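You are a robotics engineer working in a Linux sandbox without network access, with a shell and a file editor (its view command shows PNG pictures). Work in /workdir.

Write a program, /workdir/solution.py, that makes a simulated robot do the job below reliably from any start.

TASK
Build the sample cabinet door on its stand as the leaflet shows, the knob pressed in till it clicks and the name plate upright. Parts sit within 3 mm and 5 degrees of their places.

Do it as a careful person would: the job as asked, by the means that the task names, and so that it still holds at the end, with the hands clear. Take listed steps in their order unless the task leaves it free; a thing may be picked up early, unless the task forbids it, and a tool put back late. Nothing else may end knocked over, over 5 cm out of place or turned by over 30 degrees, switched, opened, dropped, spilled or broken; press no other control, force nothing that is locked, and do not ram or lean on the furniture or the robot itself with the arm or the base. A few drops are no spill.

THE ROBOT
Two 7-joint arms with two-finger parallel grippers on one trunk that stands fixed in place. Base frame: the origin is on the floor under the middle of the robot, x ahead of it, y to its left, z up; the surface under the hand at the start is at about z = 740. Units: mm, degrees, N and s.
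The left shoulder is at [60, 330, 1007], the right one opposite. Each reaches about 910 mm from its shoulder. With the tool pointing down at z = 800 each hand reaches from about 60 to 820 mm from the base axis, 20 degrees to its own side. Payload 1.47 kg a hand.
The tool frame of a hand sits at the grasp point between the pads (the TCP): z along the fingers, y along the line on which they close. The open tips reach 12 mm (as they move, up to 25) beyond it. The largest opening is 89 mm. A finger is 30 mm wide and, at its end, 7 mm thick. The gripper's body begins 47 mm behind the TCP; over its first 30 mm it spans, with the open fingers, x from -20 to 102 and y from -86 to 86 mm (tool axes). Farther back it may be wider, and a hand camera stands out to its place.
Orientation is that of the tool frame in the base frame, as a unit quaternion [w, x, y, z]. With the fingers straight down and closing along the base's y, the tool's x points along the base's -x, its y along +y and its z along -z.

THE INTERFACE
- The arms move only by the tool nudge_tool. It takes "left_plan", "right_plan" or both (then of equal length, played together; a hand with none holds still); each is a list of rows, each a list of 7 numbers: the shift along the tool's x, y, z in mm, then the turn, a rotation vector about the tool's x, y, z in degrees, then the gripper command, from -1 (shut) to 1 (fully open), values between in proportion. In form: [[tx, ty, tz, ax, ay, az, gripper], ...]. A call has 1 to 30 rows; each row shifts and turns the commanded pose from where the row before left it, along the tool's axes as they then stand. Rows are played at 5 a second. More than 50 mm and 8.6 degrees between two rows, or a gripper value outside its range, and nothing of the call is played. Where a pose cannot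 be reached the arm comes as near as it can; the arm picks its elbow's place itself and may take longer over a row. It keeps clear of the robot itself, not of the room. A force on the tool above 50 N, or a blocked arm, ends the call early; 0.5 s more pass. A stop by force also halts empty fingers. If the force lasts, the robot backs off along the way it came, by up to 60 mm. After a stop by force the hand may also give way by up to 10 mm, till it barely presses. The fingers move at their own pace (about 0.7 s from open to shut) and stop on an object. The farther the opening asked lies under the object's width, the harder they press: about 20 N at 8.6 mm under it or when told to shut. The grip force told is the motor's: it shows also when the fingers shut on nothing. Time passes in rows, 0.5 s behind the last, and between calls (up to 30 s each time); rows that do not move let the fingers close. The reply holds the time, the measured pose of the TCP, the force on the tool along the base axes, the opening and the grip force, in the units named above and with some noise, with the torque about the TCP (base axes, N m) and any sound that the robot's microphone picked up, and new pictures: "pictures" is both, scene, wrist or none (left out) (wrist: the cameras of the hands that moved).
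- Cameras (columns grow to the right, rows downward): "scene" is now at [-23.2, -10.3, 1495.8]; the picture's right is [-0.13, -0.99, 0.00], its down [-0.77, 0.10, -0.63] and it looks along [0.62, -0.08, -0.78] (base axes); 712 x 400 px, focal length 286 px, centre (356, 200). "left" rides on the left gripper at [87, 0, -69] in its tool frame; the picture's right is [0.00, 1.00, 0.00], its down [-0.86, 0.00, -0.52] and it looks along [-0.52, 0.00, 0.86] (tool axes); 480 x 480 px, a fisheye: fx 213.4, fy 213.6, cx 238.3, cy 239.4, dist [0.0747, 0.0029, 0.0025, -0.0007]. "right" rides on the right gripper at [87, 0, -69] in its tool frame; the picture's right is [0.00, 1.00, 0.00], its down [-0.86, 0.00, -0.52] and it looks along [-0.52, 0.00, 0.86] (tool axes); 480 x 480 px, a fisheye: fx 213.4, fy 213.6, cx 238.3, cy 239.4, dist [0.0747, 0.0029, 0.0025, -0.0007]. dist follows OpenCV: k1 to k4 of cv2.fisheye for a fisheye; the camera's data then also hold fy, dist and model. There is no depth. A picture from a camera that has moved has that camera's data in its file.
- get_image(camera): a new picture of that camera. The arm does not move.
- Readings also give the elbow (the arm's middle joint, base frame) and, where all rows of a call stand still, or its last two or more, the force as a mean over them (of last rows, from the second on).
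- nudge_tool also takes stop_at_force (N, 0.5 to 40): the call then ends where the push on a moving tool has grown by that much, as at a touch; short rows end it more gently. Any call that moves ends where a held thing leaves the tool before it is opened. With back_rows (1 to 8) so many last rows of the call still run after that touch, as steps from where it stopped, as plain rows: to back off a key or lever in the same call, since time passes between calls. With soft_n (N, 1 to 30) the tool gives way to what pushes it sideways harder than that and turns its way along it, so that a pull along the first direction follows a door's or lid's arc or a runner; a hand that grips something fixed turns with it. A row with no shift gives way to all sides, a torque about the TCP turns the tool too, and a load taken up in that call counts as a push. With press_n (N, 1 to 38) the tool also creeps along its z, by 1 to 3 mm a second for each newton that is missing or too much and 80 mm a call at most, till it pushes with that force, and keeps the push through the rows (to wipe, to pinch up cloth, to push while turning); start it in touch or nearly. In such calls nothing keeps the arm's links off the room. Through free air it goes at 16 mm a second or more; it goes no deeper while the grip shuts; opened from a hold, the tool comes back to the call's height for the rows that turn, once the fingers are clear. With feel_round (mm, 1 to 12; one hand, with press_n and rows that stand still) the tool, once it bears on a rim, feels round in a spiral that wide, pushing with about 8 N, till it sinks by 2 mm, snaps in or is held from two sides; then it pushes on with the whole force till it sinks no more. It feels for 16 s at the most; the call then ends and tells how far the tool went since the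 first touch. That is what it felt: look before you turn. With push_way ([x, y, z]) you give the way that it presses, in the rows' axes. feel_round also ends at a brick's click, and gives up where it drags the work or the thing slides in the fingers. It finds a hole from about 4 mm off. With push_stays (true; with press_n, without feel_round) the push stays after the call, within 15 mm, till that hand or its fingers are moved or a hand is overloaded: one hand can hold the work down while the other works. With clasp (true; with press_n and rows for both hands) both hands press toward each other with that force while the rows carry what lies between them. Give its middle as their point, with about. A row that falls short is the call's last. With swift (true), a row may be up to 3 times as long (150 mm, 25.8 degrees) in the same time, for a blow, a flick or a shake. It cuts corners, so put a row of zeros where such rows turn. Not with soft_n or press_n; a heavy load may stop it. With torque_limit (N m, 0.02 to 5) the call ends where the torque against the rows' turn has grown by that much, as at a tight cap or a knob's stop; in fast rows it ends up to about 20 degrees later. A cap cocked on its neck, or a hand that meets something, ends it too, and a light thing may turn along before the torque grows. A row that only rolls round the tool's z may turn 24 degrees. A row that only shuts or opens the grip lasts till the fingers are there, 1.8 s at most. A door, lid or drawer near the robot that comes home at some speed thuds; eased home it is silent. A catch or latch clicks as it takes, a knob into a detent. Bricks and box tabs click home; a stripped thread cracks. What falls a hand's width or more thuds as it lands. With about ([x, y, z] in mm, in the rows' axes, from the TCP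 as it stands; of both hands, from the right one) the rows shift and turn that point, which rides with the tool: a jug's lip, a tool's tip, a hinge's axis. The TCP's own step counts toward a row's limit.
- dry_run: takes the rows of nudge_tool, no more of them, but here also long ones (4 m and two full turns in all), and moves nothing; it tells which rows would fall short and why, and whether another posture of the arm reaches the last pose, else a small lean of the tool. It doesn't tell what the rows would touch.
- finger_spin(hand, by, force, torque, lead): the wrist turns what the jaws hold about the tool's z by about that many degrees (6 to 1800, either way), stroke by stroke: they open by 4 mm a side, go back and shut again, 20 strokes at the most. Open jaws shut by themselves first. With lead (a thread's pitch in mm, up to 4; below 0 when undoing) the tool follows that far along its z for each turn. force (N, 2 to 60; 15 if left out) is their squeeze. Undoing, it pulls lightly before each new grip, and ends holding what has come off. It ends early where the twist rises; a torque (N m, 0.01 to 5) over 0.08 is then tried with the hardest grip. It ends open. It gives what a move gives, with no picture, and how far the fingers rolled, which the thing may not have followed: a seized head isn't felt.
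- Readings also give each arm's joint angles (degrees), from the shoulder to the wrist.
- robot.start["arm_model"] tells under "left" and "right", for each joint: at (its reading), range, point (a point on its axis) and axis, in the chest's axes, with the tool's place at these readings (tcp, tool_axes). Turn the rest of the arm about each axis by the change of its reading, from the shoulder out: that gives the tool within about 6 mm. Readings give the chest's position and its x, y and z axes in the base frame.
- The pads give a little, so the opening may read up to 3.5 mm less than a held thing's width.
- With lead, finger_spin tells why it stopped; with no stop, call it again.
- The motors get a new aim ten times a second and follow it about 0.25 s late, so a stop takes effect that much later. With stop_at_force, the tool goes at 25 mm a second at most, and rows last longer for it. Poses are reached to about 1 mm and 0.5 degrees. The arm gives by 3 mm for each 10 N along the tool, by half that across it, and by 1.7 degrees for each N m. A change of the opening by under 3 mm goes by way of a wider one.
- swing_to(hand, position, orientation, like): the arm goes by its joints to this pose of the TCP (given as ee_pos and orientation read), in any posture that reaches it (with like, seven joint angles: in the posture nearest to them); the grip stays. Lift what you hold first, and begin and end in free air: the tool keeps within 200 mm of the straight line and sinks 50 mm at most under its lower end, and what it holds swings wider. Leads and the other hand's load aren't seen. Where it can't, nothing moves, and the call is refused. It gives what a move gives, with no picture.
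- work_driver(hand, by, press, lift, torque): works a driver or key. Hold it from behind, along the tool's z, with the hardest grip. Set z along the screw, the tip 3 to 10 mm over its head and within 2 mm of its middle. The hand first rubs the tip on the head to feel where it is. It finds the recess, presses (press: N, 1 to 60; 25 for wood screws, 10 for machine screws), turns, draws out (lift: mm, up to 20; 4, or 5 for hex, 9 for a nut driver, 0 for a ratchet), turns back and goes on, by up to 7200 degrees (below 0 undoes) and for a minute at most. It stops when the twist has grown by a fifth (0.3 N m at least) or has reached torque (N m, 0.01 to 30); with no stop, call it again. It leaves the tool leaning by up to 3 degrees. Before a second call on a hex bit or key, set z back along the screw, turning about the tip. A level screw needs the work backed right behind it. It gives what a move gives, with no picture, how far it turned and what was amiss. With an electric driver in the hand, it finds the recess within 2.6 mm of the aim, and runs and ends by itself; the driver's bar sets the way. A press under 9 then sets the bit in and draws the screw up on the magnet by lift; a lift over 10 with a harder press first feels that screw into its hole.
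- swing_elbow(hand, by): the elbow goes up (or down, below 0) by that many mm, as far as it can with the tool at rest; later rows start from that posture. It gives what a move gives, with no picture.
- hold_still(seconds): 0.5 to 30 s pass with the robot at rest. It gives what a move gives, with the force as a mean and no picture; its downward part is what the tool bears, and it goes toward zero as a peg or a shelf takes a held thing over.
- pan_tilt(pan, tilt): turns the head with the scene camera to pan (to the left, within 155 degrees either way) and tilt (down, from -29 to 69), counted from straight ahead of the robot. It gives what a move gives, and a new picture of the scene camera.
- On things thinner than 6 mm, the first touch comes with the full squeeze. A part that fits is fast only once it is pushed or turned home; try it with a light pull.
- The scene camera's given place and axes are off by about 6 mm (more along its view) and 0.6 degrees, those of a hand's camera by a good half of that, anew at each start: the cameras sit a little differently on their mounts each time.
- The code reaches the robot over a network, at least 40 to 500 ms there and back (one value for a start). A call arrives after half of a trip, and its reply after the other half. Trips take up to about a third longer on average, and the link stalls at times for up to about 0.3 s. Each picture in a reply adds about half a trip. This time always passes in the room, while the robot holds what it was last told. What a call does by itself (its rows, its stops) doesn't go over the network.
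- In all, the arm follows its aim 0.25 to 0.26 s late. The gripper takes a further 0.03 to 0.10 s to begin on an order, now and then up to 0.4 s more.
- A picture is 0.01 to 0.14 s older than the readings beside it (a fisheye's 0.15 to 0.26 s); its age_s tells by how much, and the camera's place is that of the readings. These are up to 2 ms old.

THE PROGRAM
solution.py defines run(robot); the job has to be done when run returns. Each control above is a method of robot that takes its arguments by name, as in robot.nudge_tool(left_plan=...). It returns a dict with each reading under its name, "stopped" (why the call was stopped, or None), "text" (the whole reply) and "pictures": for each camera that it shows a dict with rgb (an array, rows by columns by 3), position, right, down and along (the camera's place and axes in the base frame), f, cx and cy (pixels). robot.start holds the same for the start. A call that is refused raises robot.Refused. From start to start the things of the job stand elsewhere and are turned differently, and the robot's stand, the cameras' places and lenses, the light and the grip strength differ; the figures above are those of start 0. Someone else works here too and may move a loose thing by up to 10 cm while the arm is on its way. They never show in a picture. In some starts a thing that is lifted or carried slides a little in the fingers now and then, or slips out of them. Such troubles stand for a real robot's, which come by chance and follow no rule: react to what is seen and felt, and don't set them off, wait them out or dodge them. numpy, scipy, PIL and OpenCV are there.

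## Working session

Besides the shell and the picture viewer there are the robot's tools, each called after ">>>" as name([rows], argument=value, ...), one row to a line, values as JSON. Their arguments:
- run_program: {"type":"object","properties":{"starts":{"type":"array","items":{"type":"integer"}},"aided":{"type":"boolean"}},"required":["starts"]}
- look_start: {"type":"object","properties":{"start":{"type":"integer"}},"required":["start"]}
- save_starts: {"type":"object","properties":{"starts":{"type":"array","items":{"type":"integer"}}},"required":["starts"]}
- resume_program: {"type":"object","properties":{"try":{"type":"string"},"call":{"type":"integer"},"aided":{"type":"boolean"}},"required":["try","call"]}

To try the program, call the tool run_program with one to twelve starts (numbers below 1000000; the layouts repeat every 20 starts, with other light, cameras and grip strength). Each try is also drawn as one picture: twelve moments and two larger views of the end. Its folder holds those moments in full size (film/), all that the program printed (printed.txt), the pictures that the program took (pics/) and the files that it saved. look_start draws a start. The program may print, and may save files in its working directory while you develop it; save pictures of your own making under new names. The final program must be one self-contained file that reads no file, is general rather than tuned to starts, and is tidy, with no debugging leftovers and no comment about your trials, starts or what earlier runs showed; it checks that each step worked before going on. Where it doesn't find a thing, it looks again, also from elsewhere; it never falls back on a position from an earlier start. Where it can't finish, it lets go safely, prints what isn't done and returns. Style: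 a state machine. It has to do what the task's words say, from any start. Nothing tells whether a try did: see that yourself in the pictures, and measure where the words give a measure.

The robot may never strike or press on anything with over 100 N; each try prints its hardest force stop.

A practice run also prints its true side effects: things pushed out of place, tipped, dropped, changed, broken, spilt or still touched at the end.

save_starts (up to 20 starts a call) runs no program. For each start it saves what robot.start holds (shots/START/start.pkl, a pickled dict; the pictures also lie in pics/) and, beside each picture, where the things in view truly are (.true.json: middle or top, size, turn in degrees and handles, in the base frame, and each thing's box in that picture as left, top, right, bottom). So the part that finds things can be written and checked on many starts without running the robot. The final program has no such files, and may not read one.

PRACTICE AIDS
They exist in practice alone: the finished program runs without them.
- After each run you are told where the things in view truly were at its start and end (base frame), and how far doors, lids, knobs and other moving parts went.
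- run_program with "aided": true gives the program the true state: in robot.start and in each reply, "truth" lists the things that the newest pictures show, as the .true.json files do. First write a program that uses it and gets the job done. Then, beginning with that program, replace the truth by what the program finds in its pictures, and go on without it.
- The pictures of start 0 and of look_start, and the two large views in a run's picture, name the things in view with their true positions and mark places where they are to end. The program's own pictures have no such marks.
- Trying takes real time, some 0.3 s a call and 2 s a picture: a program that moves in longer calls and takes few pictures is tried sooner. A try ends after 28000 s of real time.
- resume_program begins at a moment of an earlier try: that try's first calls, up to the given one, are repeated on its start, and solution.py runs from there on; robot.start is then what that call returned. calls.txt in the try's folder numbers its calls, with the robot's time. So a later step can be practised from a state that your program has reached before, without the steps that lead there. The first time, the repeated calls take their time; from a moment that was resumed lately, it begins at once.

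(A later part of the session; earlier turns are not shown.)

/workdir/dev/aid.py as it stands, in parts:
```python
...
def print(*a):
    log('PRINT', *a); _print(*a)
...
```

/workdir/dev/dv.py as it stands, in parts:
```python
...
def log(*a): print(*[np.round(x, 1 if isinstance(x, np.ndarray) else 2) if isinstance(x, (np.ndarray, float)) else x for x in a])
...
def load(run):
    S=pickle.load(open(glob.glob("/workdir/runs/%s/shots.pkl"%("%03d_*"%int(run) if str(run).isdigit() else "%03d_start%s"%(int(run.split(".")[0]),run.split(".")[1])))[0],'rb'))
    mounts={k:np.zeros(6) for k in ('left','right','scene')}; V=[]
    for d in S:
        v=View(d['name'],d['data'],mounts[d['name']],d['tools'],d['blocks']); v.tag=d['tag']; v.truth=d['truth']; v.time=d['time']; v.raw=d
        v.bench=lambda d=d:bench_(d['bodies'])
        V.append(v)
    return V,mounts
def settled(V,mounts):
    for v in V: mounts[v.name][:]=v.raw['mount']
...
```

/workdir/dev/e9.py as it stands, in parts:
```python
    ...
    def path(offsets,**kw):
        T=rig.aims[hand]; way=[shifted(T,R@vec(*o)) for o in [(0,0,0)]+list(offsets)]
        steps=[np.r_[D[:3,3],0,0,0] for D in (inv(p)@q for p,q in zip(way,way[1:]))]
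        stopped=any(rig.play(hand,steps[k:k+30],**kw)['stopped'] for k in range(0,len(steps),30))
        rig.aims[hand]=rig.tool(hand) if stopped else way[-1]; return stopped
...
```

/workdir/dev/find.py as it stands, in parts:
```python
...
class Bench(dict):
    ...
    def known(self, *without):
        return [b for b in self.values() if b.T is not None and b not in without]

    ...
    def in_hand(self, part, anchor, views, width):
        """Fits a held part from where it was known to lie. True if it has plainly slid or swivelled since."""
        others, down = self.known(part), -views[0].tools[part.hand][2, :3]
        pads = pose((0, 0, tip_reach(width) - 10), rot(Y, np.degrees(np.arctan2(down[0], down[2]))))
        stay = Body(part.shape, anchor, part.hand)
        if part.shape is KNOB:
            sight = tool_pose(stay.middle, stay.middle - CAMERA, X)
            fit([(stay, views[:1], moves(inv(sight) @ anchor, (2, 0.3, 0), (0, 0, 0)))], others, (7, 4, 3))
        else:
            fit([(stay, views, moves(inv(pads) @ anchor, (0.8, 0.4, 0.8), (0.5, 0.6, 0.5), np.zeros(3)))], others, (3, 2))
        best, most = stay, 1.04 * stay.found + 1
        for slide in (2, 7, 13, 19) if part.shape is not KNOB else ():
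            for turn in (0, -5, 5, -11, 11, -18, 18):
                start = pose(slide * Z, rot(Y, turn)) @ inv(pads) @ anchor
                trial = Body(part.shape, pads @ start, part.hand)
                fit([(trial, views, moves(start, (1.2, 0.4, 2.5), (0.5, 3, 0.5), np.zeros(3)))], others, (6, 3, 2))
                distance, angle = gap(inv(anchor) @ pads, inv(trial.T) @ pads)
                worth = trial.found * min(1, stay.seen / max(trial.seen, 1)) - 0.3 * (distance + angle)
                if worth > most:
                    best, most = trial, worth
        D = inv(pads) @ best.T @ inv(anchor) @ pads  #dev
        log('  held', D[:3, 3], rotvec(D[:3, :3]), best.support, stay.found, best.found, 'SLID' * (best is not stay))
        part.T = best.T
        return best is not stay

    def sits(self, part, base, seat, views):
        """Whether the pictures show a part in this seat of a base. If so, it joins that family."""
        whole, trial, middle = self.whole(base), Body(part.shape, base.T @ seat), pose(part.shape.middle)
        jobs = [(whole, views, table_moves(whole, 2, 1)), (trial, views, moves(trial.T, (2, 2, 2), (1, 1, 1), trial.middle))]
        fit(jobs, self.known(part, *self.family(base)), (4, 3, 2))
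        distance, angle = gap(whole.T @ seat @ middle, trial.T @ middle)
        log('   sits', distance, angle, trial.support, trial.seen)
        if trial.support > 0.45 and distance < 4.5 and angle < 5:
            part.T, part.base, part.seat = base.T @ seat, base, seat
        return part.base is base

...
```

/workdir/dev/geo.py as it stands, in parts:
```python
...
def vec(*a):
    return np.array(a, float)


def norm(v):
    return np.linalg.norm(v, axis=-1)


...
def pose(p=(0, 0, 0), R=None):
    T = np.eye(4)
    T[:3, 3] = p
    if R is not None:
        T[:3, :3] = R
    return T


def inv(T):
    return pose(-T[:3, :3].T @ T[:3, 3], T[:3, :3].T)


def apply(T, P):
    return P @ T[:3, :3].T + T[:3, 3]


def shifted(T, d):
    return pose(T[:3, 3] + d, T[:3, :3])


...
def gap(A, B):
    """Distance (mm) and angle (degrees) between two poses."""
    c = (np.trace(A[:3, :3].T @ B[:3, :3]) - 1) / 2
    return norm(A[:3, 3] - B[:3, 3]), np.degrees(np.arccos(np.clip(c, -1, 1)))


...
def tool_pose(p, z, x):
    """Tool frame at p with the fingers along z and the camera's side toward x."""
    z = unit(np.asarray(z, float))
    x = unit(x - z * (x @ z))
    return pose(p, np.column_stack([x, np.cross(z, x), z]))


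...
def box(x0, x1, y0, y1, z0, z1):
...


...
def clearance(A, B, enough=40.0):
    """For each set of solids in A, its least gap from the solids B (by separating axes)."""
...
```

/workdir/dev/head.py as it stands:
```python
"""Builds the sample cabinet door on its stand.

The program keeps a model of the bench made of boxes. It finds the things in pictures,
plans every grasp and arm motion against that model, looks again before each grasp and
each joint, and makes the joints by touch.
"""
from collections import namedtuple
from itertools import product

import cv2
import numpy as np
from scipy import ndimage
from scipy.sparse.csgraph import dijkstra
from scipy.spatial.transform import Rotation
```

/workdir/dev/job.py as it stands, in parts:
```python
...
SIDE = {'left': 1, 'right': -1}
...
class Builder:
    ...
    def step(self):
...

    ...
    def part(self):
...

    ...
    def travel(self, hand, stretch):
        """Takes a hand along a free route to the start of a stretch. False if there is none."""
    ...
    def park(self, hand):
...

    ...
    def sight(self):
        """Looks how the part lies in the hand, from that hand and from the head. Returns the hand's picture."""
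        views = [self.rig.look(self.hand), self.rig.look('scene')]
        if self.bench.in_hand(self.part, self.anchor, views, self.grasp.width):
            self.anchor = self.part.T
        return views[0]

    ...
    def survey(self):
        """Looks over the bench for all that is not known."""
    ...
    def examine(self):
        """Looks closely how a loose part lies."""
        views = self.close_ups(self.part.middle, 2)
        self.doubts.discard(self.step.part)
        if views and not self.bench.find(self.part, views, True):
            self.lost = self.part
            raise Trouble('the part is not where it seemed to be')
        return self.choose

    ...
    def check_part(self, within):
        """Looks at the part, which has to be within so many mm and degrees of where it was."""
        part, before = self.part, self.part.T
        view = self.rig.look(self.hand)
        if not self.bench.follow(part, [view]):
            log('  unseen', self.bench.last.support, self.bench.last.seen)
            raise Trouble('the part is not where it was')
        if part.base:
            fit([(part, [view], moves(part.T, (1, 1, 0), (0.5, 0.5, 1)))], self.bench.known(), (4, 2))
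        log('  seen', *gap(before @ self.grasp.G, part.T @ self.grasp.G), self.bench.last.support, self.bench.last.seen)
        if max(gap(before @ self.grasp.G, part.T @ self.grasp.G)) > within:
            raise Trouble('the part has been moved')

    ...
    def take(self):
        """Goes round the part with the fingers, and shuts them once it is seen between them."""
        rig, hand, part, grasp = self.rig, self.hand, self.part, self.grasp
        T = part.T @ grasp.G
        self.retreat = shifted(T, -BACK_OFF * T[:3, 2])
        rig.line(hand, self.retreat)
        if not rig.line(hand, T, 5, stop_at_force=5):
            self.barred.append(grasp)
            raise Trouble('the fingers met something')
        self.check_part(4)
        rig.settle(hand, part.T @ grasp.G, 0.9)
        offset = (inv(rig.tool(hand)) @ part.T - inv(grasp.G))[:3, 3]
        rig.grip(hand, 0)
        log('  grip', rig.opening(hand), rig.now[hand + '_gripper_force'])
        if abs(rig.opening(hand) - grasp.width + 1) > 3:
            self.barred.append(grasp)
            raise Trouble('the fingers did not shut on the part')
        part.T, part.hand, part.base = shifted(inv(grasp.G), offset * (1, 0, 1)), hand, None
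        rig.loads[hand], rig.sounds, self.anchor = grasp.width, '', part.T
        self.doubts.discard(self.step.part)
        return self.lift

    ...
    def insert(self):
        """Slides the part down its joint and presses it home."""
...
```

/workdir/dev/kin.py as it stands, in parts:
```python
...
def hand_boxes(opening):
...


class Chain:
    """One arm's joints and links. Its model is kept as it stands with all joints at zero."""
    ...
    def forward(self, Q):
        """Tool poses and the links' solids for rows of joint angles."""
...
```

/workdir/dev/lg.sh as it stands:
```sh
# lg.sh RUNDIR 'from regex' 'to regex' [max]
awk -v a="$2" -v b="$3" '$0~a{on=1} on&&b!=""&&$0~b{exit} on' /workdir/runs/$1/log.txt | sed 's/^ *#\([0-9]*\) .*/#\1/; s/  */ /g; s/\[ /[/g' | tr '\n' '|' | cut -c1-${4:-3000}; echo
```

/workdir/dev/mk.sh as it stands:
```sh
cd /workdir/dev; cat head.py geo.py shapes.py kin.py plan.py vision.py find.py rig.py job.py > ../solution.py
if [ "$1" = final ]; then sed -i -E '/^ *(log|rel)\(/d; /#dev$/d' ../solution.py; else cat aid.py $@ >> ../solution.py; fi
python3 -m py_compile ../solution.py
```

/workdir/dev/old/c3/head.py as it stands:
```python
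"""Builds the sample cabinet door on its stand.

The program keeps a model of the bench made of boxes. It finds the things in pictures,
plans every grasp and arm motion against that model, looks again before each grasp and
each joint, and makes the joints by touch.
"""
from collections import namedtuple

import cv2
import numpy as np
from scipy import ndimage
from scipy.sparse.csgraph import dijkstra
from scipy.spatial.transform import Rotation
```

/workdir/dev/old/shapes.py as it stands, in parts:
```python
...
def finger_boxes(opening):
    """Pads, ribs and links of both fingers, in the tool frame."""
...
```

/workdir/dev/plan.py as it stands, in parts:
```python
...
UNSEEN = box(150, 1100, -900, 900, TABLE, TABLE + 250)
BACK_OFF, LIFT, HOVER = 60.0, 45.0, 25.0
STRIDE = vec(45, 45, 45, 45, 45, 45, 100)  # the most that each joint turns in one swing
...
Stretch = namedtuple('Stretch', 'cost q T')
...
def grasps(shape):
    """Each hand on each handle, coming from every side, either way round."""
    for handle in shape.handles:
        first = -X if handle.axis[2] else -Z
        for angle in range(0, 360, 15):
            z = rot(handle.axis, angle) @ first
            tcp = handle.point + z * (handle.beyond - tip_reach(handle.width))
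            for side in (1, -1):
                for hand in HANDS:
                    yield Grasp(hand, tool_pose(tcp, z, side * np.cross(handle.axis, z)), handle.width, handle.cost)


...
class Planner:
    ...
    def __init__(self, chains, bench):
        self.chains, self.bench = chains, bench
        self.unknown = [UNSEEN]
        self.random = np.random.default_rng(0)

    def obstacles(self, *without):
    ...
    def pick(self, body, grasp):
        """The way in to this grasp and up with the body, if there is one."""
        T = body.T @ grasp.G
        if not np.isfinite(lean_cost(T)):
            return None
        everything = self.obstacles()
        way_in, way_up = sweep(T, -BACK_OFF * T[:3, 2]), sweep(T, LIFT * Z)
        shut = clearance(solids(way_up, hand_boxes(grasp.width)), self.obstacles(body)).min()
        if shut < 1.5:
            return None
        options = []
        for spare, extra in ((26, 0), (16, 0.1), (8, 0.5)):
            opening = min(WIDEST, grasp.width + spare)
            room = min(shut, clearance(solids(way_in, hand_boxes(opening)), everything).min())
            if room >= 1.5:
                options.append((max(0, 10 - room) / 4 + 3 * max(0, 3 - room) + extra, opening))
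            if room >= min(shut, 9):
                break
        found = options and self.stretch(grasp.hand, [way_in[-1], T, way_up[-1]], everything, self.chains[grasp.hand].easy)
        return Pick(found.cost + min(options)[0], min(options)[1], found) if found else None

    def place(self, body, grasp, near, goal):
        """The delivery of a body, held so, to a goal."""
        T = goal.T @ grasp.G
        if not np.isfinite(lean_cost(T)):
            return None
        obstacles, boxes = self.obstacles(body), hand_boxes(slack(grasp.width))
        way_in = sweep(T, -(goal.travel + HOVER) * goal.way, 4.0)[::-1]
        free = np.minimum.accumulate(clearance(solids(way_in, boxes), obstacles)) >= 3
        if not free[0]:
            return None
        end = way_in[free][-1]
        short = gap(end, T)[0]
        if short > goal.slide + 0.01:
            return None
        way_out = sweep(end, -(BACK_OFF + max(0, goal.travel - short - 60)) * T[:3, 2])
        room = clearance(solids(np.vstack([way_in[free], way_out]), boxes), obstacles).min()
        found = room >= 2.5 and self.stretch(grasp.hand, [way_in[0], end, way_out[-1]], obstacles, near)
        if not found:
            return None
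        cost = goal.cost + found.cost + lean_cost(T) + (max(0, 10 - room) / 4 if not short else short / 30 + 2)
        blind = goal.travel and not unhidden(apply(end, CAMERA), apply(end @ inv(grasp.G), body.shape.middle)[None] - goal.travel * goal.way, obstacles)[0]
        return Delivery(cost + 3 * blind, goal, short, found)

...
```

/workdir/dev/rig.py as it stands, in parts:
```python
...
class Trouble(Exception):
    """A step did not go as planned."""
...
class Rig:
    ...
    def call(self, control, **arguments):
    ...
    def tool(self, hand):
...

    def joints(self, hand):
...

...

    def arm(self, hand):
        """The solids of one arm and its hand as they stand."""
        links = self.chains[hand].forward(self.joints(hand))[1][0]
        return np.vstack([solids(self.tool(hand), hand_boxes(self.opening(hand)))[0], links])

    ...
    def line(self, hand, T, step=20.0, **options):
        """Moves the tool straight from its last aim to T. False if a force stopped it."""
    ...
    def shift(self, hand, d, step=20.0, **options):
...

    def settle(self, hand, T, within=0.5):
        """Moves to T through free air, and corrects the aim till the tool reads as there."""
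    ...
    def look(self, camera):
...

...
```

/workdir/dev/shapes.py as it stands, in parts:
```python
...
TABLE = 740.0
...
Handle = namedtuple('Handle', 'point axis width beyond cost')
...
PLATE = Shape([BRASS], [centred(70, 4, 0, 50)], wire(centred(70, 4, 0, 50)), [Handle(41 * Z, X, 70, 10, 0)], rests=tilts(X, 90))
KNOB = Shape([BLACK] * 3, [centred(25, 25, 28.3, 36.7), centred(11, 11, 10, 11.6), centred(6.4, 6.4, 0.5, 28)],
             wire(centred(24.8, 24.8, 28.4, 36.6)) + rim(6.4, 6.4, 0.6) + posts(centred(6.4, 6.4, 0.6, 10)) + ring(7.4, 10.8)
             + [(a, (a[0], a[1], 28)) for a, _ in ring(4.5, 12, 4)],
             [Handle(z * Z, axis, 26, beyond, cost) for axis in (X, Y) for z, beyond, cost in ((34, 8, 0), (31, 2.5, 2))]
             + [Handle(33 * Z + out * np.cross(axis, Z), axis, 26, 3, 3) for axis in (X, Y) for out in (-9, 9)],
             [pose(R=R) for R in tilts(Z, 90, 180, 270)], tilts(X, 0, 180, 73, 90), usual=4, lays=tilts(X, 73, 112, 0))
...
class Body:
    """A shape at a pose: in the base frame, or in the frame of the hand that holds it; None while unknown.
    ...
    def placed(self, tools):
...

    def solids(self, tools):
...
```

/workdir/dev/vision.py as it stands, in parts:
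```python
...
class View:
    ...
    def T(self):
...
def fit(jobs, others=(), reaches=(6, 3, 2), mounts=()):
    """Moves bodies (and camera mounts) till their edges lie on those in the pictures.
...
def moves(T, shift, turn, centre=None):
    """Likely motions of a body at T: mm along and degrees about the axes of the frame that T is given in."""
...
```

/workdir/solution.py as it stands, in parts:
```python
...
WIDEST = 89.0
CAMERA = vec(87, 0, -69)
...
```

```bash
cd /workdir/dev; cat > t20.py <<'E'
from dv import *
for run,ks in (('28.39',(81,82,83)),('28.31',(70,71,72))):
  V,m=load(run); settled(V,m)
  for k in ks:
    v=V[k]; T=v.tools[v.name]; b=v.bench()['knob']
    c=[t for t in v.truth if t['name']=='square knob']
    print(run,k,v.tag[-25:],T[:3,3],T[:3,2],T[:3,0],'q',v.raw['joints'][v.name].round(0),'op',v.raw['opening'][v.name],'| model',apply(b.placed(v.tools),b.shape.middle),'truth',c and (c[0]['centre'],c[0]['tilt']))
print(V[0].raw['model']['right']['range'])
E
python3 t20.py; grep -n "" ../runs/028_start39/calls.txt | awk '$2>985 && $2<1040' | head -40; sh lg.sh 028_start31 '== knob' '== name' 6000 | cut -c1500-
```

```text
28.39 81 reach/check_part [449.8 244.7 830.5] [-0.03  0.02 -1.  ] [ 0.84 -0.54 -0.03] q [52. 56.  7. 56. -4. 69. 90.] op 52.0 | model [459.69 238.65 749.12] truth ([460.0, 238.0, 750.0], 73)
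28.39 82 take/check_part [448.9 246.4 773.9] [-0.02  0.03 -1.  ] [ 0.84 -0.53 -0.03] q [52. 59.  7. 59. -4. 62. 90.] op 52.3 | model [459.71 237.73 749.12] truth ([460.0, 238.0, 750.0], 73)
28.39 83 lift/sight [443.6 243.5 807.4] [-0.05  0.01 -1.  ] [ 0.84 -0.54 -0.04] q [52. 57.  7. 57. -4. 67. 90.] op 26.3 | model [454.34 236.11 782.76] truth ([456.0, 235.0, 780.0], 72)
28.31 70 reach/check_part [458.6 144.8 830.5] [-0.02  0.03 -1.  ] [ 0.61 -0.79 -0.03] q [ 43.  37.   9.  88.  -4.  54. 105.] op 51.9 | model [466.51 134.66 749.12] truth ([467.0, 134.0, 750.0], 73)
28.31 71 take/check_part [458.5 146.4 773.3] [-0.01  0.03 -1.  ] [ 0.59 -0.81 -0.03] q [ 44.  42.   8.  90.  -5.  47. 106.] op 52.6 | model [465.34 133.54 749.12] truth ([467.0, 134.0, 750.0], 73)
28.31 72 lift/sight [454.  145.8 808.8] [-0.04  0.02 -1.  ] [ 0.58 -0.81 -0.04] q [ 43.  39.   8.  88.  -3.  53. 106.] op 25.8 | model [461.42 134.6  785.36] truth ([463.0, 133.0, 782.0], 73)
[[-175.0, 175.0], [-116.0, 118.0], [-175.0, 175.0], [-3.0, 181.0], [-175.0, 175.0], [-95.0, 178.0], [-175.0, 175.0]]
418:418 985.4 s hold_still
419:419 985.8 s get_image
420:420 988.8 s swing_to
421:421 990.1 s hold_still
422:422 990.5 s get_image
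423:423 1022.3 s swing_to
424:424 1024.1 s swing_to
425:425 1026.3 s swing_to
426:426 1027.5 s nudge_tool
427:427 1030.2 s swing_to
428:428 1032.7 s swing_to
429:429 1035.3 s swing_to
430:430 1036.6 s hold_still
431:431 1037.0 s get_image
432:432 1039.4 s nudge_tool
8]| pushed [-0.7 -0.9 1.8] [-2.0, -0.8, -1.7]| pushed [-0.7 0.8 1.7] [-3.1, 0.2, -0.2]| pushed [-0.6 2.2 1.8] [-3.4, -0.3, -1.3]|#80|#81| held [0. 0. 0.] [0. -0. 0.] 0.0 0 0 | aligned [0.8 -13.4 0.1] [0.5, -0.4, 5.3]| pushed [0.8 -13.3 -2.4] [0.6, 0.1, -0.5]| pushed [1.6 -2.1 -1.6] [-0.7, 1.1, 2.6]| pushed [1.5 -0.2 -1.6] [-3.0, 0.1, 5.3]| aligned [-1.1 -12.7 -0.6] [0.7, -0.3, -1.5]| pushed [-1. -1.6 -0.8] [-1.2, -0.3, -2.5]| pushed [-1.1 -0.2 -0.7] [-2.4, 0.3, -0.3]| pushed [-0.8 1.5 -0.5] [-3.2, 0.7, -0.1]| aligned [-0.6 -13.1 2.4] [0.2, -0.6, -0.7]| pushed [0.6 -0.7 2.5] [-0.3, 1.1, -3.0]| pushed [0.7 0.9 2.6] [-2.3, -0.2, -3.5]| pushed [0.5 2.3 2.6] [-3.8, -0.2, -0.4]| aligned [-0.7 -12.8 -2.1] [0.2, 0.6, -0.5]| pushed [-0.4 -1.5 -1.3] [-0.8, -0.4, -0.7]| pushed [-0.4 -0.5 -1.5] [-2.1, 0.1, 0.0]| pushed [-0.1 1. -1.3] [-3.9, -0.2, 2.2]| aligned [-1.2 -12.8 1.5] [1.4, 0.2, -1.2]| pushed [-0.9 -0.9 1.4] [-0.8, -0.2, -2.8]| pushed [-1.1 0.5 1.2] [-2.2, 0.1, -0.3]| pushed [-0.8 2.3 1.1] [-2.8, 0.3, -0.2]| aligned [0.9 -12.6 0.8] [0.7, 0.9, -1.7]| pushed [0.7 -0.7 1.2] [-1.0, -0.3, -1.6]| pushed [0.8 0.4 1.5] [-2.0, 0.6, 0.3]| pushed [0.9 2.1 1.3] [-3.9, 0.0, 0.0]|#82|#83| held [0. 0. 0.] [0. 0. 0.] 0.0 0 0 | aligned [-0.7 -12.8 -2.3] [0.2, 0.2, -0.4]| pushed [-0.6 -2.7 -1.5] [-1.9, -0.5, 1.0]| pushed [-0.8 -1.4 -1.4] [-0.4, -0.4, 1.2]| pushed [-0.3 0.6 -1.3] [-2.8, -0.6, 2.6]| aligned [-0.1 -13.2 1.8] [-0.2, 0.5, -1.1]| pushed [0.5 -0.3 3.1] [-1.3, 0.1, -0.9]| pushed [0.2 0.9 2.9] [-2.6, 0.5, 0.2]| pushed [0.1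 2.7 2.7] [-3.4, 0.2, -0.4]| aligned [1.4 -12.9 -2. ] [-0.3, 0.1, 0.1]| pushed [0.5 -1.1 -1.4] [-1.6, -0.2, -0.5]| pushed [0.5 0.2 -1.4] [-2.1, 0.1, -0.7]| pushed [0.3 1.9 -1.4] [-4.5, -1.3, 0.7]| aligned [-2.4 -13.3 -0.5] [1.2, -1.0, -0.4]| pushed [-2.4 -1.6 -0.5] [-1.5, 0.4, -1.0]| pushed [-2.3 0.4 -0.6] [-1.4, 0.6, -0.9]| pushed [-2.2 1.6 -0.4] [-2.5, -0.5, 0.5]| aligned [1.8 -13.2 2.4] [0.1, -0.4, -0.5]| pushed [0.5 0.3 1.8] [-1.6, 0.0, -2.7]| pushed [0.1 2.1 1.8] [-2.6, -0.4, -3.2]| pushed [-0.1 3.7 1.6] [-3.7, -0.2, -1.7]| aligned [-0.9 -12.5 -4.5] [0.1, -1.4, -0.7]| pushed [-0.5 -7.9 -3.8] [-1.9, -0.3, 0.0]| pushed [-0.5 -7.3 -4.1] [-3.2, 0.3, -0.5]|PRINT knob: the part does not go in|#84|#85| held [1.8 0.2 1.5] [0. -0. 0.] 0.53 31.64 31.64 |#86|#87|== knob right 26 4.97 lean [2. 15.] 0.0 10 fence 2 t 1099.4|#88| seen 0.75 0.64 0.71 51.71|#89| seen 0.69 0.5 0.65 66.57| grip 25.9 27.9|#90|#91| held [-0.8 0. -0.9] [0. 0. 0.] 0.67 25.27 25.27 |#92|#93| held [-0.3 0.1 -0.5] [0. 0. 0.] 0.55 20.78 20.78 | door [0.6 -0.8] 0.68 0.67 414.18|#94|#95| held [-0.4 0. -0.9] [0. 0. 0.] 0.67 25.09 25.09 | door [-0. 0.1] -0.16 0.68 432.83| aligned [0.3 -12.5 0.7] [-0.5, -0.3, -0.7]| ! nudge_tool 1163.1 {'heard': 'snap'}| pushed [0.1 6.5 -0.2] [-1.0, -0.7, -3.0]|#96| sits 2.11 0.49 0.87 42.99|
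```

```bash
cd /workdir/dev; cat > t20.py <<'E'
from dv import *
for d in sorted(glob.glob('/workdir/runs/02[68]_*')):
  S=pickle.load(open(d+'/shots.pkl','rb')); o=[]
  for k,s in enumerate(S[:-1]):
    if 'take/check' in s['tag'] and 'lift' in S[k+1]['tag']:
      h=s['name']; A,B,C=S[k-1]['tools'][h],s['tools'][h],S[k+1]['tools'][h]
      held=[n for n,b in S[k+1]['bodies'].items() if b[1]][0]
      e=norm(C[:3,3]-B[:3,3]-45*Z); e0=norm(B[:3,3]-A[:3,3]-60*A[:3,2])
      o.append('%s %.1f/%.1f'%(held[:2],e0,e)+(' q%s'%s['joints'][h].round(0).astype(int) if e>4 else ''))
  print(d[-7:],'; '.join(o))
E
python3 t20.py
```

```text
start27 kn 0.5/0.3; pl 1.6/0.8; dr 0.7/1.3; lo 1.8/1.1; pa 1.1/1.5; up 1.3/0.4; cr 1.4/0.9; kn 1.7/1.5; na 1.1/0.5
start28 pl 1.0/1.4; dr 0.6/1.6; lo 1.2/2.2; pa 2.2/1.7; up 2.0/2.3; cr 1.4/0.9; kn 0.4/1.2; kn 1.7/1.3; kn 0.8/1.2; na 0.1/2.3
start29 kn 0.6/0.8; pl 1.9/2.4; dr 0.5/2.3; lo 1.3/1.8; pa 1.9/2.1; up 1.7/1.1; cr 1.8/1.9; kn 2.3/2.2; na 0.5/1.4
start30 pl 0.4/2.3; dr 1.6/2.1; lo 0.7/0.9; pa 0.8/2.5; up 2.1/0.7; cr 0.9/1.0; kn 2.9/1.6; na 1.3/1.5
start33 pl 2.1/1.9; dr 1.6/0.7; lo 0.7/0.8; pa 1.4/1.8; up 1.3/2.4; cr 0.8/1.2; kn 1.6/2.2; na 1.3/2.0
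start36 kn 0.4/1.2; pl 0.8/0.9; dr 0.3/1.8; lo 1.1/1.2; pa 1.7/1.2; up 2.0/0.6; cr 1.5/1.2; kn 0.9/2.2; na 1.0/1.2
start22 pl 1.2/1.0; dr 1.4/1.3; lo 0.4/1.3; pa 0.7/1.1; up 1.4/0.2; cr 2.0/2.4; kn 1.6/1.2; na 1.1/1.9
start24 pl 2.2/2.4; dr 3.9/3.3; lo 1.4/1.8; pa 0.6/1.4; up 1.2/3.2; cr 1.8/1.2; kn 0.8/0.6; na 2.2/3.7
start25 kn 0.8/1.9; pl 1.7/1.9; dr 2.1/1.6; lo 0.9/0.9; pa 1.2/1.0; up 0.5/1.2; cr 1.1/1.5; kn 0.3/1.6; na 0.5/1.6
start31 pl 0.7/0.7; dr 0.2/1.9; lo 1.0/1.1; pa 0.6/1.1; up 1.5/0.8; cr 1.1/1.0; kn 2.9/10.5 q[ 44  42   8  90  -5  47 106]; kn 1.4/0.7; na 1.5/1.1
start37 pl 1.0/0.3; dr 0.6/0.7; lo 0.8/0.3; pa 0.2/1.0; up 0.9/1.2; cr 1.4/0.7; kn 0.6/1.9; na 1.2/1.9
start38 pl 0.6/1.5; dr 0.5/1.0; lo 0.8/2.6
start39 pl 1.9/0.9; dr 1.7/1.5; lo 0.9/2.3; pa 1.4/2.5; up 1.4/1.2; cr 1.2/1.5; kn 3.5/13.0 q[52 59  7 59 -4 62 90]; na 1.5/1.3
start43 pl 0.9/3.1; dr 2.0/1.1; lo 1.1/2.2; pa 1.8/2.2; up 1.5/1.0; cr 0.9/1.4; kn 1.9/2.4; na 0.9/0.5
```

```bash
cd /workdir/dev; cat > t20.py <<'E'
from dv import *
for d in sorted(glob.glob('/workdir/runs/02[0-8]_*')):
  if not os.path.exists(d+'/shots.pkl'): continue
  S=pickle.load(open(d+'/shots.pkl','rb')); o=[]
  for k,s in enumerate(S[:-1]):
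    if 'take/check' in s['tag'] and 'lift' in S[k+1]['tag']:
      h=s['name']; A,B,C=S[k-1]['tools'][h],s['tools'][h],S[k+1]['tools'][h]
      held=[n for n,b in S[k+1]['bodies'].items() if b[1]][0]
      e=norm(C[:3,3]-B[:3,3]-45*Z); e0=norm(B[:3,3]-A[:3,3]-60*A[:3,2]); q=s['joints'][h]
      if q[1]>-5 or e>3.5 or (B[1,3]*SIDE[h]<-60): print(d[-7:],held[:2],h[0],'%.1f/%.1f'%(e0,e),q.round(0).astype(int),B[:3,3].round(0))
E
python3 t20.py | cut -c1-110
```

```text
start23 dr r 1.0/1.3 [ 166  -54 -108   90  -38   49  -30] [551. 126. 946.]
_start5 pl r 1.6/1.2 [ 159  -49 -109   96  -30   47  -38] [557.  80. 946.]
start20 dr r 0.9/0.8 [ 168  -54 -112   85  -34   50  -33] [586. 110. 946.]
start20 kn l 0.6/1.6 [ 28  46   0 106   8 -17  -6] [687.   7. 786.]
start26 lo r 1.5/1.3 [  1  53  28  76  -9  55 -86] [658. -57. 780.]
start26 kn r 1.2/2.5 [  2  32  47 121   3  53  57] [293.  47. 789.]
start26 na r 1.7/4.6 [ 125  -23 -121  138  -55   23 -135] [ 521. -259.  796.]
start34 cr r 0.8/1.7 [ 50  -4  -5 161  -1  23 -46] [ 284. -108.  770.]
start34 kn l 0.6/1.3 [ 79  -4 -48 158  -4  26  36] [330. 160. 772.]
start21 pl l 0.6/1.1 [ 18  29  15  82  -8  70 -68] [595.  36. 948.]
start21 cr l 0.7/1.5 [ 40  31  25 114 -20  40 -18] [ 295. -148.  771.]
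start32 kn l 0.8/1.5 [ 10  51  11  76 -10  54 -53] [686. 132. 768.]
start34 up l 2.8/3.7 [ 156  -42 -120  125  -48   32  -18] [455.   2. 781.]
start34 cr r 0.8/0.7 [ 50  -4  -5 161  -1  23 -46] [ 284. -108.  771.]
start35 pl r 1.4/2.3 [ 166  -65 -113   70  -22   46  -55] [696.  62. 944.]
start27 pl r 1.6/0.8 [ 169  -61 -109   75  -42   54  -29] [640.  93. 946.]
start27 kn l 1.7/1.5 [105  12 -61 150  21  25  27] [346.  88. 771.]
start29 kn r 0.6/0.8 [-20  43  30  98  16  41  83] [ 655. -190.  788.]
start29 pl r 1.9/2.4 [ -6  38  40  79 -12  62 -51] [648. -40. 949.]
start29 dr r 0.5/2.3 [  3  35  37  82 -10  59 -44] [606.  33. 948.]
start29 lo r 1.3/1.8 [-50   7  33 146  -8  29  75] [ 432. -435.  781.]
start29 kn r 2.3/2.2 [  8  26  44 128 -34  37 120] [349.  33. 770.]
start30 dr r 1.6/2.1 [ 162  -39 -110  108  -28   35  -22] [490. 123. 947.]
start33 dr r 1.6/0.7 [ 161  -46 -105  104  -27   45  -42] [473. 123. 946.]
start36 dr r 0.3/1.8 [ 159  -54 -106   92  -32   53  -45] [562.  74. 946.]
start50 dr r 1.4/1.6 [ 161  -40 -108  108  -32   36  -21] [489. 122. 946.]
start22 kn r 1.6/1.2 [ 69  31 -13 122 -13  -2  26] [392. 178. 789.]
start24 dr r 3.9/3.3 [  8  39  40  78 -13  62 -50] [566.  90. 948.]
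start24 lo r 1.4/1.8 [  1  34  43 121 -21  27 -43] [421.  67. 780.]
start24 na r 2.2/3.7 [-86  -2  79 156  20  10 156] [ 449. -395.  798.]
start25 pl r 1.7/1.9 [ 160  -49 -109   95  -29   48  -39] [559.  82. 947.]
start25 kn l 0.3/1.6 [ 52  -2 -11 159  -1  20  -4] [308. 110. 770.]
start31 kn r 2.9/10.5 [ 44  42   8  90  -5  47 106] [458. 146. 773.]
start37 dr r 0.6/0.7 [ 162  -49 -112   93  -32   44  -30] [590.  76. 946.]
start37 kn r 0.6/1.9 [ 58  29  -6 144   7 -38   3] [411.  69. 786.]
start38 pl r 0.6/1.5 [ -3  26  42  93 -18  68 -41] [553. -38. 948.]
start38 dr r 0.5/1.0 [  5  27  43  92 -19  69 -32] [508.  32. 948.]
start39 pl r 1.9/0.9 [ 164  -43 -104  100  -36   60  -30] [461. 100. 948.]
start39 kn r 3.5/13.0 [52 59  7 59 -4 62 90] [449. 246. 774.]
start43 dr r 2.0/1.1 [ 168  -50 -112   90  -31   47  -33] [552. 126. 947.]
```

```bash
cd /workdir/dev; cat > e10.py <<'E'

def experiment(b):
    rig = b.rig; h = 'right'; ch = rig.chains[h]
    b.park('left'); b.park('right')
    b.planner.unknown = []
    for q in ([52, 30, 7, 59, -4, 62, 90], [52, 40, 7, 59, -4, 62, 90], [44, 25, 8, 90, -5, 65, 106], [44, 30, 8, 70, -5, 80, 106]):
        q = vec(*q); T = ch.forward(q)[0][0]
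        print('pose', q, T[:3, 3].round(), T[:3, 2].round(2))
        if T[2, 3] < 1000 - 60: continue
        if not b.travel(h, Stretch(0, q, T)): print('no route'); continue
        print(' at', rig.joints(h), rig.now['right_elbow'], (rig.tool(h)[:3, 3] - T[:3, 3]).round(1))
        for d in (45 * Z, -45 * Z):
            r = T[:3, :3].T @ d / 10
            print(' dry', rig.robot.dry_run(right_plan=[[*map(float, r), 0, 0, 0, 1]] * 10)['text'][:500])
            rig.shift(h, d, 5, stop_at_force=15)
            print(' went', (rig.tool(h)[:3, 3] - rig.aims[h][:3, 3]).round(1), rig.joints(h), rig.now['right_elbow'], rig.now['text'][:300])
E
python3 - <<'E'
import sys; sys.path.insert(0,'/workdir/dev')
from dv import *
d=pickle.load(open('/workdir/shots/19/start.pkl','rb'))
chest=pose(d['chest position'],np.array(d['chest axes']).T); ch=Chain(d['arm_model']['right'],chest)
for q in ([52,59,7,59,-4,62,90],[44,42,8,90,-5,47,106],[52, 30, 7, 59, -4, 62, 90], [52, 40, 7, 59, -4, 62, 90], [44, 25, 8, 90, -5, 65, 106], [44, 30, 8, 70, -5, 80, 106],[52,59,7,20,-4,100,90],[44,42,8,45,-5,92,106]):
    T,L=ch.forward(vec(*q)); print(q,T[0][:3,3].round(),T[0][:3,2].round(2),L[0][1][0].round())
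E
```

```text
[52, 59, 7, 59, -4, 62, 90] [442. 249. 776.] [-0.03  0.03 -1.  ] [ 220. -118. 1123.]
[44, 42, 8, 90, -5, 47, 106] [453. 153. 776.] [-0.01  0.04 -1.  ] [ 215. -173. 1196.]
[52, 30, 7, 59, -4, 62, 90] [ 458.  269. 1141.] [ 0.26  0.41 -0.87] [ 165. -189. 1238.]
[52, 40, 7, 59, -4, 62, 90] [ 465.  278. 1014.] [ 0.17  0.28 -0.94] [ 188. -159. 1204.]
[44, 25, 8, 90, -5, 65, 106] [439. 123. 931.] [ 0.02 -0.01 -1.  ] [ 168. -219. 1252.]
[44, 30, 8, 70, -5, 80, 106] [ 466.  138. 1007.] [ 0.02 -0.01 -1.  ] [ 183. -204. 1238.]
[52, 59, 7, 20, -4, 100, 90] [ 459.  220. 1010.] [-0.02  0.04 -1.  ] [ 220. -118. 1123.]
[44, 42, 8, 45, -5, 92, 106] [ 499.  154. 1042.] [ 0.01  0.02 -1.  ] [ 215. -173. 1196.]
```

```bash
cd /workdir/dev; cat > e10.py <<'E'

def experiment(b):
    rig = b.rig; h = 'right'; ch = rig.chains[h]
    b.survey(); b.planner.unknown = []
    for q in ([52, 56, 7, 56, -4, 69, 90], [43, 37, 9, 88, -4, 54, 105]):
        q = vec(*q); T = ch.forward(q)[0][0]
        if not b.travel(h, Stretch(0, q, T)): print('no route'); continue
        print(' at', rig.joints(h), rig.now['right_elbow'], (rig.tool(h)[:3, 3] - T[:3, 3]).round(1))
        for d in (-30 * Z, 0 * Z, 45 * Z, 0 * Z):
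            r = T[:3, :3].T @ d / 10
            print(' dry', rig.robot.dry_run(right_plan=[[*map(float, r), 0, 0, 0, 1]] * 10)['text'][:300])
            rig.shift(h, d, 5, stop_at_force=15)
            print(' went', (rig.tool(h)[:3, 3] - rig.aims[h][:3, 3]).round(1), rig.joints(h), rig.now['right_elbow'], rig.now['text'][:160])
E
sh mk.sh e10.py
```

```text
(no output)
```

>>> run_program(starts=[39], aided=true)

```text
start 39: the program crashed; ended at 181 s after 78 calls; force stops 1, the hardest at 50 N; side effects: sd stile0 is still touched; sd stile1 is still touched; picture: runs/029_start39/film.png
truly, at the start (base frame, mm): sample stand middle [515.0, -90.0, 756.0], turned 95.0 degrees; plain stile middle [459.0, 104.0, 854.0], turned -82.0 degrees; drilled stile middle [398.0, 163.0, 854.0], turned -82.0 degrees; door rail middle [399.0, -330.0, 759.0], turned 122.0 degrees; door rail middle [371.0, -43.0, 759.0], turned -85.0 degrees; door panel middle [593.0, -316.0, 814.0], turned -96.0 degrees; crown moulding middle [268.0, -150.0, 751.0], turned -97.0 degrees; name plate middle [518.0, -308.0, 773.0], turned -96.0 degrees; square knob middle [460.0, 238.0, 750.0], turned 147.0 degrees; stile holder middle [397.0, 129.0, 755.0], turned -82.0 degrees; slate strip middle [477.0, 288.0, 746.0], turned -86.0 degrees; amber strip middle [526.0, 287.0, 746.0], turned -94.0 degrees; pearl strip middle [576.0, 287.0, 746.0], turned -88.0 degrees; panel holder middle [558.0, -312.0, 754.0], turned -96.0 degrees; black strip middle [491.0, 427.0, 746.0], turned -88.0 degrees; square stone tile middle [641.0, 287.0, 746.0], turned -96.0 degrees
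truly, at the end (base frame, mm): sample stand middle [515.0, -90.0, 756.0], turned 95.0 degrees; plain stile middle [459.0, 103.0, 854.0], turned -82.0 degrees; drilled stile middle [398.0, 162.0, 854.0], turned -83.0 degrees; door rail middle [399.0, -330.0, 759.0], turned 122.0 degrees; door rail middle [371.0, -43.0, 759.0], turned -85.0 degrees; door panel middle [593.0, -316.0, 814.0], turned -96.0 degrees; crown moulding middle [268.0, -150.0, 751.0], turned -97.0 degrees; name plate middle [518.0, -308.0, 773.0], turned -96.0 degrees; square knob middle [460.0, 238.0, 750.0], turned 147.0 degrees; stile holder middle [397.0, 129.0, 755.0], turned -83.0 degrees; slate strip middle [477.0, 288.0, 746.0], turned -86.0 degrees; amber strip middle [526.0, 287.0, 746.0], turned -94.0 degrees; pearl strip middle [576.0, 287.0, 746.0], turned -88.0 degrees; square stone tile middle [641.0, 287.0, 746.0], turned -96.0 degrees; black strip middle [491.0, 427.0, 746.0], turned -88.0 degrees; copper strip middle [551.0, 427.0, 746.0], turned -89.0 degrees
 at [52.4 56.4  6.7 54.9 -4.  70.  90.2] [221.6, -107.0, 1124.4] [-1.4  1.7  2. ]
 dry every row is in reach
 went [-1.3  2.3  2. ] [52.8 59.5  6.3 54.2 -4.1 68.3 90.6] [222.7, -103.7, 1112.0] time: 168.7
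left_ee_pos: [229.9, 430.0, 1099.6]
left_orientation: [0.0, -0.499, 0.866, 0.002]
left_contact_force: [-0.7, -1.0, 0.6]
left_ft_torque: [0.05, -0.01
 dry every row is in reach
 went [-1.1  2.4  1.5] [52.8 59.4  6.3 54.4 -4.1 68.1 90.6] [222.8, -102.9, 1111.6] time: 170.1
left_ee_pos: [229.9, 430.0, 1099.5]
left_orientation: [0.0, -0.499, 0.866, 0.002]
left_contact_force: [0.5, 0.2, 0.0]
left_mean force: [0.31, 0.43, 
 dry every row is in reach
 went [-0.3  0.5 -0.6] [52.4 55.3  6.6 54.7 -3.8 71.  90. ] [222.7, -112.7, 1130.1] time: 173.3
left_ee_pos: [230.0, 430.0, 1099.5]
left_orientation: [0.0, -0.499, 0.866, 0.002]
left_contact_force: [0.4, 0.9, 0.0]
left_ft_torque: [0.0, -0.02, 0
 dry every row is in reach
 went [-0.4  0.4 -0.9] [52.4 55.5  6.6 54.6 -3.8 71.2 90.1] [219.8, -110.4, 1128.3] time: 174.8
left_ee_pos: [230.0, 430.0, 1099.6]
left_orientation: [0.0, -0.499, 0.866, 0.002]
left_contact_force: [-0.4, 0.5, -0.1]
left_mean force: [0.15, -0.1
Traceback (most recent call last):
  File "solution.py", line 1733, in run
    try: experiment(b) if 'experiment' in globals() else b.run()
         ~~~~~~~~~~^^^
  File "solution.py", line 1741, in experiment
    if not b.travel(h, Stretch(0, q, T)): print('no route'); continue
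           ~~~~~~~~^^^^^^^^^^^^^^^^^^^^^
  File "solution.py", line 1292, in travel
    rig.swing(hand, T, q)
    ~~~~~~~~~^^^^^^^^^^^^
  File "solution.py", line 1189, in swing
    raise Trouble(f'the {hand} arm was stopped on its way')
<run_path>.Trouble: the right arm was stopped on its way
```

```bash
cd /workdir/dev
python3 - <<'E'
import re
def sub(f,a,b):
    s=open(f).read(); assert s.count(a)==1,(f,a,s.count(a)); open(f,'w').write(s.replace(a,b))
sub('plan.py','''BACK_OFF, LIFT''','''# The layer over the table in which the flat samples lie that are no part of the kit.
LITTER = solids(np.eye(4), box(0, 1200, -1500, 1500, TABLE, TABLE + 13.5))[0]
BACK_OFF, LIFT''')
sub('plan.py','for angle in range(0, 360, 15):','for angle in range(0, 360, 5 if shape is PLATE else 15):')
sub('plan.py','''        self.unknown = [UNSEEN]
''','''        self.unknown = [UNSEEN]
        self.wary = False  # whether the fingers have met something near the part
''')
sub('plan.py','''        options = []
        for spare, extra in ((26, 0), (16, 0.1), (8, 0.5)):
            opening = min(WIDEST, grasp.width + spare)
            room = min(shut, clearance(solids(way_in, hand_boxes(opening)), everything).min())
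            if room >= 1.5:
                options.append((max(0, 10 - room) / 4 + 3 * max(0, 3 - room) + extra, opening))
            if room >= min(shut, 9):
                break
''','''        options, low = [], clearance(solids(T, finger_boxes(grasp.width)), LITTER)[0] < 0
        for spare, extra in ((26, 0), (16, 0.1), (8, 0.5))[2 if self.wary else int(low):]:
            opening = min(WIDEST, grasp.width + spare)
            room = min(shut, clearance(solids(way_in, hand_boxes(opening)), everything).min())
            if room >= 1.5:
                options.append((max(0, 10 - room) / 4 + 3 * max(0, 3 - room) + extra + 6 * (low and self.wary), opening))
            if room >= min(shut, 9):
                break
''')
sub('plan.py','cost + 3 * blind','cost + 6 * blind')
sub('shapes.py','''[Handle(33 * Z + out * np.cross(axis, Z), axis, 26, 3, 3) for axis in (X, Y) for out in (-9, 9)]''',
 '''[Handle(33 * Z + out * np.cross(axis, Z), axis, 26, 3, abs(out) / 3) for axis in (X, Y) for out in (-9, -5, 5, 9)]''')
sub('rig.py','''    def arm(self, hand):''','''    def touching(self, hand):
        """Whether an empty hand at rest bears on something."""
        return norm(vec(*self.call('hold_still', seconds=0.5)[f'{hand}_mean force'])) > 2.5

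    def arm(self, hand):''')
sub('job.py','''        if not rig.line(hand, T, 5, stop_at_force=5):
            self.barred.append(grasp)
            raise Trouble('the fingers met something')
        self.check_part(4)
        rig.settle(hand, part.T @ grasp.G, 0.9)
        offset''','''        free = rig.line(hand, T, 5, stop_at_force=5) and not rig.touching(hand)
        if free:
            self.check_part(4)
            rig.settle(hand, part.T @ grasp.G, 0.9)
        if not free or rig.touching(hand):
            log('  touch', rig.now[hand + '_contact_force'], rig.tool(hand)[:3, 3] - T[:3, 3])
            self.barred.append(grasp)
            self.planner.wary = True
            raise Trouble('the fingers met something')
        log('  free', rig.now[hand + '_mean force'])
        offset''')
sub('job.py','''        self.doubts.discard(self.step.part)
        return self.lift''','''        self.doubts.discard(self.step.part)
        self.planner.wary = False
        return self.lift''')
sub('find.py','''        stay = Body(part.shape, anchor, part.hand)
        if part.shape is KNOB:
            sight = tool_pose(stay.middle, stay.middle - CAMERA, X)
            fit([(stay, views[:1], moves(inv(sight) @ anchor, (2, 0.3, 0), (0, 0, 0)))], others, (7, 4, 3))
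        else:
            fit([(stay, views, moves(inv(pads) @ anchor, (0.8, 0.4, 0.8), (0.5, 0.6, 0.5), np.zeros(3)))], others, (3, 2))
        best, most = stay, 1.04 * stay.found + 1
        for slide in (2, 7, 13, 19) if part.shape is not KNOB else ():
''','''        stay = Body(part.shape, anchor, part.hand)
        fit([(stay, views, moves(inv(pads) @ anchor, (0.8, 0.4, 0.8), (0.5, 0.6, 0.5), np.zeros(3)))], others, (3, 2))
        best, most = stay, 1.04 * stay.found + 1
        for slide in (2, 7, 13, 19):
''')
sub('find.py','''    def sits(self''','''    def in_fingers(self, part, view):
        """Fits a small held part across the hand camera's line of sight; along it the picture tells too little."""
        sight, trials = tool_pose(part.middle, part.middle - CAMERA, X), []
        for aside in (0, -4, 4):
            trial = Body(part.shape, shifted(part.T, aside * sight[:3, 0]), part.hand)
            fit([(trial, [view], moves(inv(sight) @ part.T, (2, 0.3, 0), (0, 0, 0)))], self.known(part), (7, 4, 3))
            trials.append((trial.found - 1.2 * gap(trial.T, part.T)[0], trial))
        best = max(trials, key=lambda t: t[0])[1]
        log('  held', (best.T - part.T)[:3, 3], best.support, [round(t.found) for _, t in trials])
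        if best.support > 0.45:
            part.T = best.T

    def sits(self''')
sub('job.py','''        views = [self.rig.look(self.hand), self.rig.look('scene')]
        if self.bench.in_hand(self.part, self.anchor, views, self.grasp.width):
            self.anchor = self.part.T
        return views[0]''','''        view = self.rig.look(self.hand)
        if self.part.shape is KNOB:
            self.bench.in_fingers(self.part, view)
        elif self.bench.in_hand(self.part, self.anchor, [view, self.rig.look('scene')], self.grasp.width):
            self.anchor = self.part.T
        return view''')
E
cat > t17.py <<'E'
# replay of the knob's in-hand fit: shift found (tool x,z), true error across its axis before > after
from dv import *
import dv; dv.log=lambda *a:None
for run in sys.argv[1:]:
  V,m=load(run); settled(V,m); cur=None
  for k,v in enumerate(V[:-2]):
    if not (v.tag.endswith('sight') and v.name!='scene'): continue
    B=v.bench(); b=B['knob']
    if not b.hand: continue
    if 'lift' in v.tag: anchor=cur=b.T; n=0; print('\n',run,anchor[:3,2].round(1)[[0,2]],end=': ')
    n+=1
    if n>4: continue
    T=v.tools[b.hand]; c=[t for t in v.truth+V[k+1].truth*(V[k+1].name=='scene') if t['name']=='square knob']
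    b.T=cur; B.in_fingers(b,v); cur=b.T
    across=np.cross(Y,anchor[:3,2]); e=lambda A:(T[:3,:3].T@(apply(T@A,b.shape.middle)-c[0]['centre']))@across
    print((b.T-anchor)[[0,2],3].round(1),'%.1f>%.1f'%(e(anchor),e(b.T)) if c else '',end='; ')
E
python3 t17.py 26.27 26.28 26.29 26.30 26.33 26.36 28.22 28.24 28.25 28.31 28.37 28.39 28.43
```

```text
 26.27 [ 0.7 -0.7]: [-0. -0.] -0.4>-0.3; [-0.9 -0.9] -0.4>0.9; 
 26.27 [ 1.  -0.3]: [-0.1 -0.1] -1.0>-0.9; [0.5 0.5] -0.2>-0.8; [0.6 0.7] -0.3>-1.1; [0.6 0.7] -0.1>-0.9; 
 26.28 [ 0.7 -0.7]: [0.5 0.5] 3.2>2.5; [1.5 1.5] 3.2>1.0; [1.6 1.6] 3.0>0.7; [1.6 1.6] 3.8>1.5; 
 26.28 [ 1.  -0.3]: [-0.1 -0.1] -0.9>-0.8; [-0.5 -0.5] -0.7>-0.1; [-0.2 -0.2] -0.3>-0.1; [-0.1 -0.1] -0.4>-0.3; 
 26.28 [ 1.  -0.3]: [-0.2 -0.3] 0.1>0.4; [-0.3 -0.3] -0.7>-0.3; [-0.1 -0.1] -0.2>-0.0; [-0.2 -0.2] -0.2>0.0; 
 26.29 [-0.5 -0.9]: [-0.2 -0.2] 0.2>0.3; [0.1 0.1] 0.2>0.2; 
 26.29 [ 1.  -0.3]: [0.2 0.2] 0.4>0.1; [0.2 0.3] 0.6>0.3; [0.2 0.2] 0.5>0.2; [0.2 0.3] 0.6>0.3; 
 26.30 [-0.5 -0.9]: [0.3 0.2] -1.2>-1.3; [0.4 0.3] -0.9>-1.0; [0.4 0.3] -0.6>-0.8; [0.5 0.4] -0.6>-0.8; 
 26.33 [ 0.7 -0.7]: [-0.3 -0.3] 0.3>0.7; [0.1 0.1] 0.1>-0.1; [0. 0.] 0.5>0.5; [0. 0.] 0.5>0.5; 
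 26.36 [ 0. -1.]: [-0.2 -0.2] 2.0>2.2; [-0.1 -0.1] 2.2>2.3; 
 26.36 [-0.5 -0.9]: [-1.4 -1.1] -1.3>-0.6; [-1.7 -1.4] -0.5>0.3; [-1.5 -1.2] -1.3>-0.6; [-1.5 -1.2] -1.0>-0.3; 
 28.22 [ 0.5 -0.9]: [-0.3 -0.3] -1.5>-1.1; [-1.3 -1.2] -0.7>1.1; [-1.  -0.9] -0.7>0.6; 
 28.24 [-0.5 -0.9]: [-0.5 -0.4] -0.4>-0.1; [-0.4 -0.3] -0.8>-0.6; [-0.2 -0.2] -0.4>-0.3; 
 28.25 [-0.3 -1. ]: [-0.2 -0.2] -0.7>-0.5; [-0.6 -0.5] -0.6>-0.1; 
 28.25 [ 1.  -0.3]: [-0.1 -0.1] -0.5>-0.4; [-0.3 -0.3] -0.5>-0.1; [-0.3 -0.3] -1.0>-0.6; 
 28.31 [-1.  -0.3]: [3.2 2.6] -2.5>-0.9; [2.3 1.8] -2.5>-1.3; [2.1 1.7] -2.3>-1.2; [2.1 1.7] -2.1>-1.0; 
 28.31 [ 1.  -0.3]: [-0.8 -0.9] -0.5>0.6; [-0.8 -1. ] -1.1>0.1; [-0.7 -0.8] -0.6>0.4; 
 28.37 [ 0.7 -0.7]: [0.2 0.2] 1.8>1.6; [0.6 0.6] 2.3>1.4; [0.5 0.5] 2.2>1.4; 
 28.39 [-1.  -0.3]: [3.2 2.5] -2.0>-0.5; [2.  1.6] -2.1>-1.1; [-1.4 -0.9] -2.2>-2.7; [-1.4 -0.9] -2.4>-2.9; 
 28.43 [ 0.5 -0.9]: [0.3 0.3] 1.9>1.5; [-0.9 -0.9] 1.3>2.6; [1.1 1.1] 2.1>0.7; 
```

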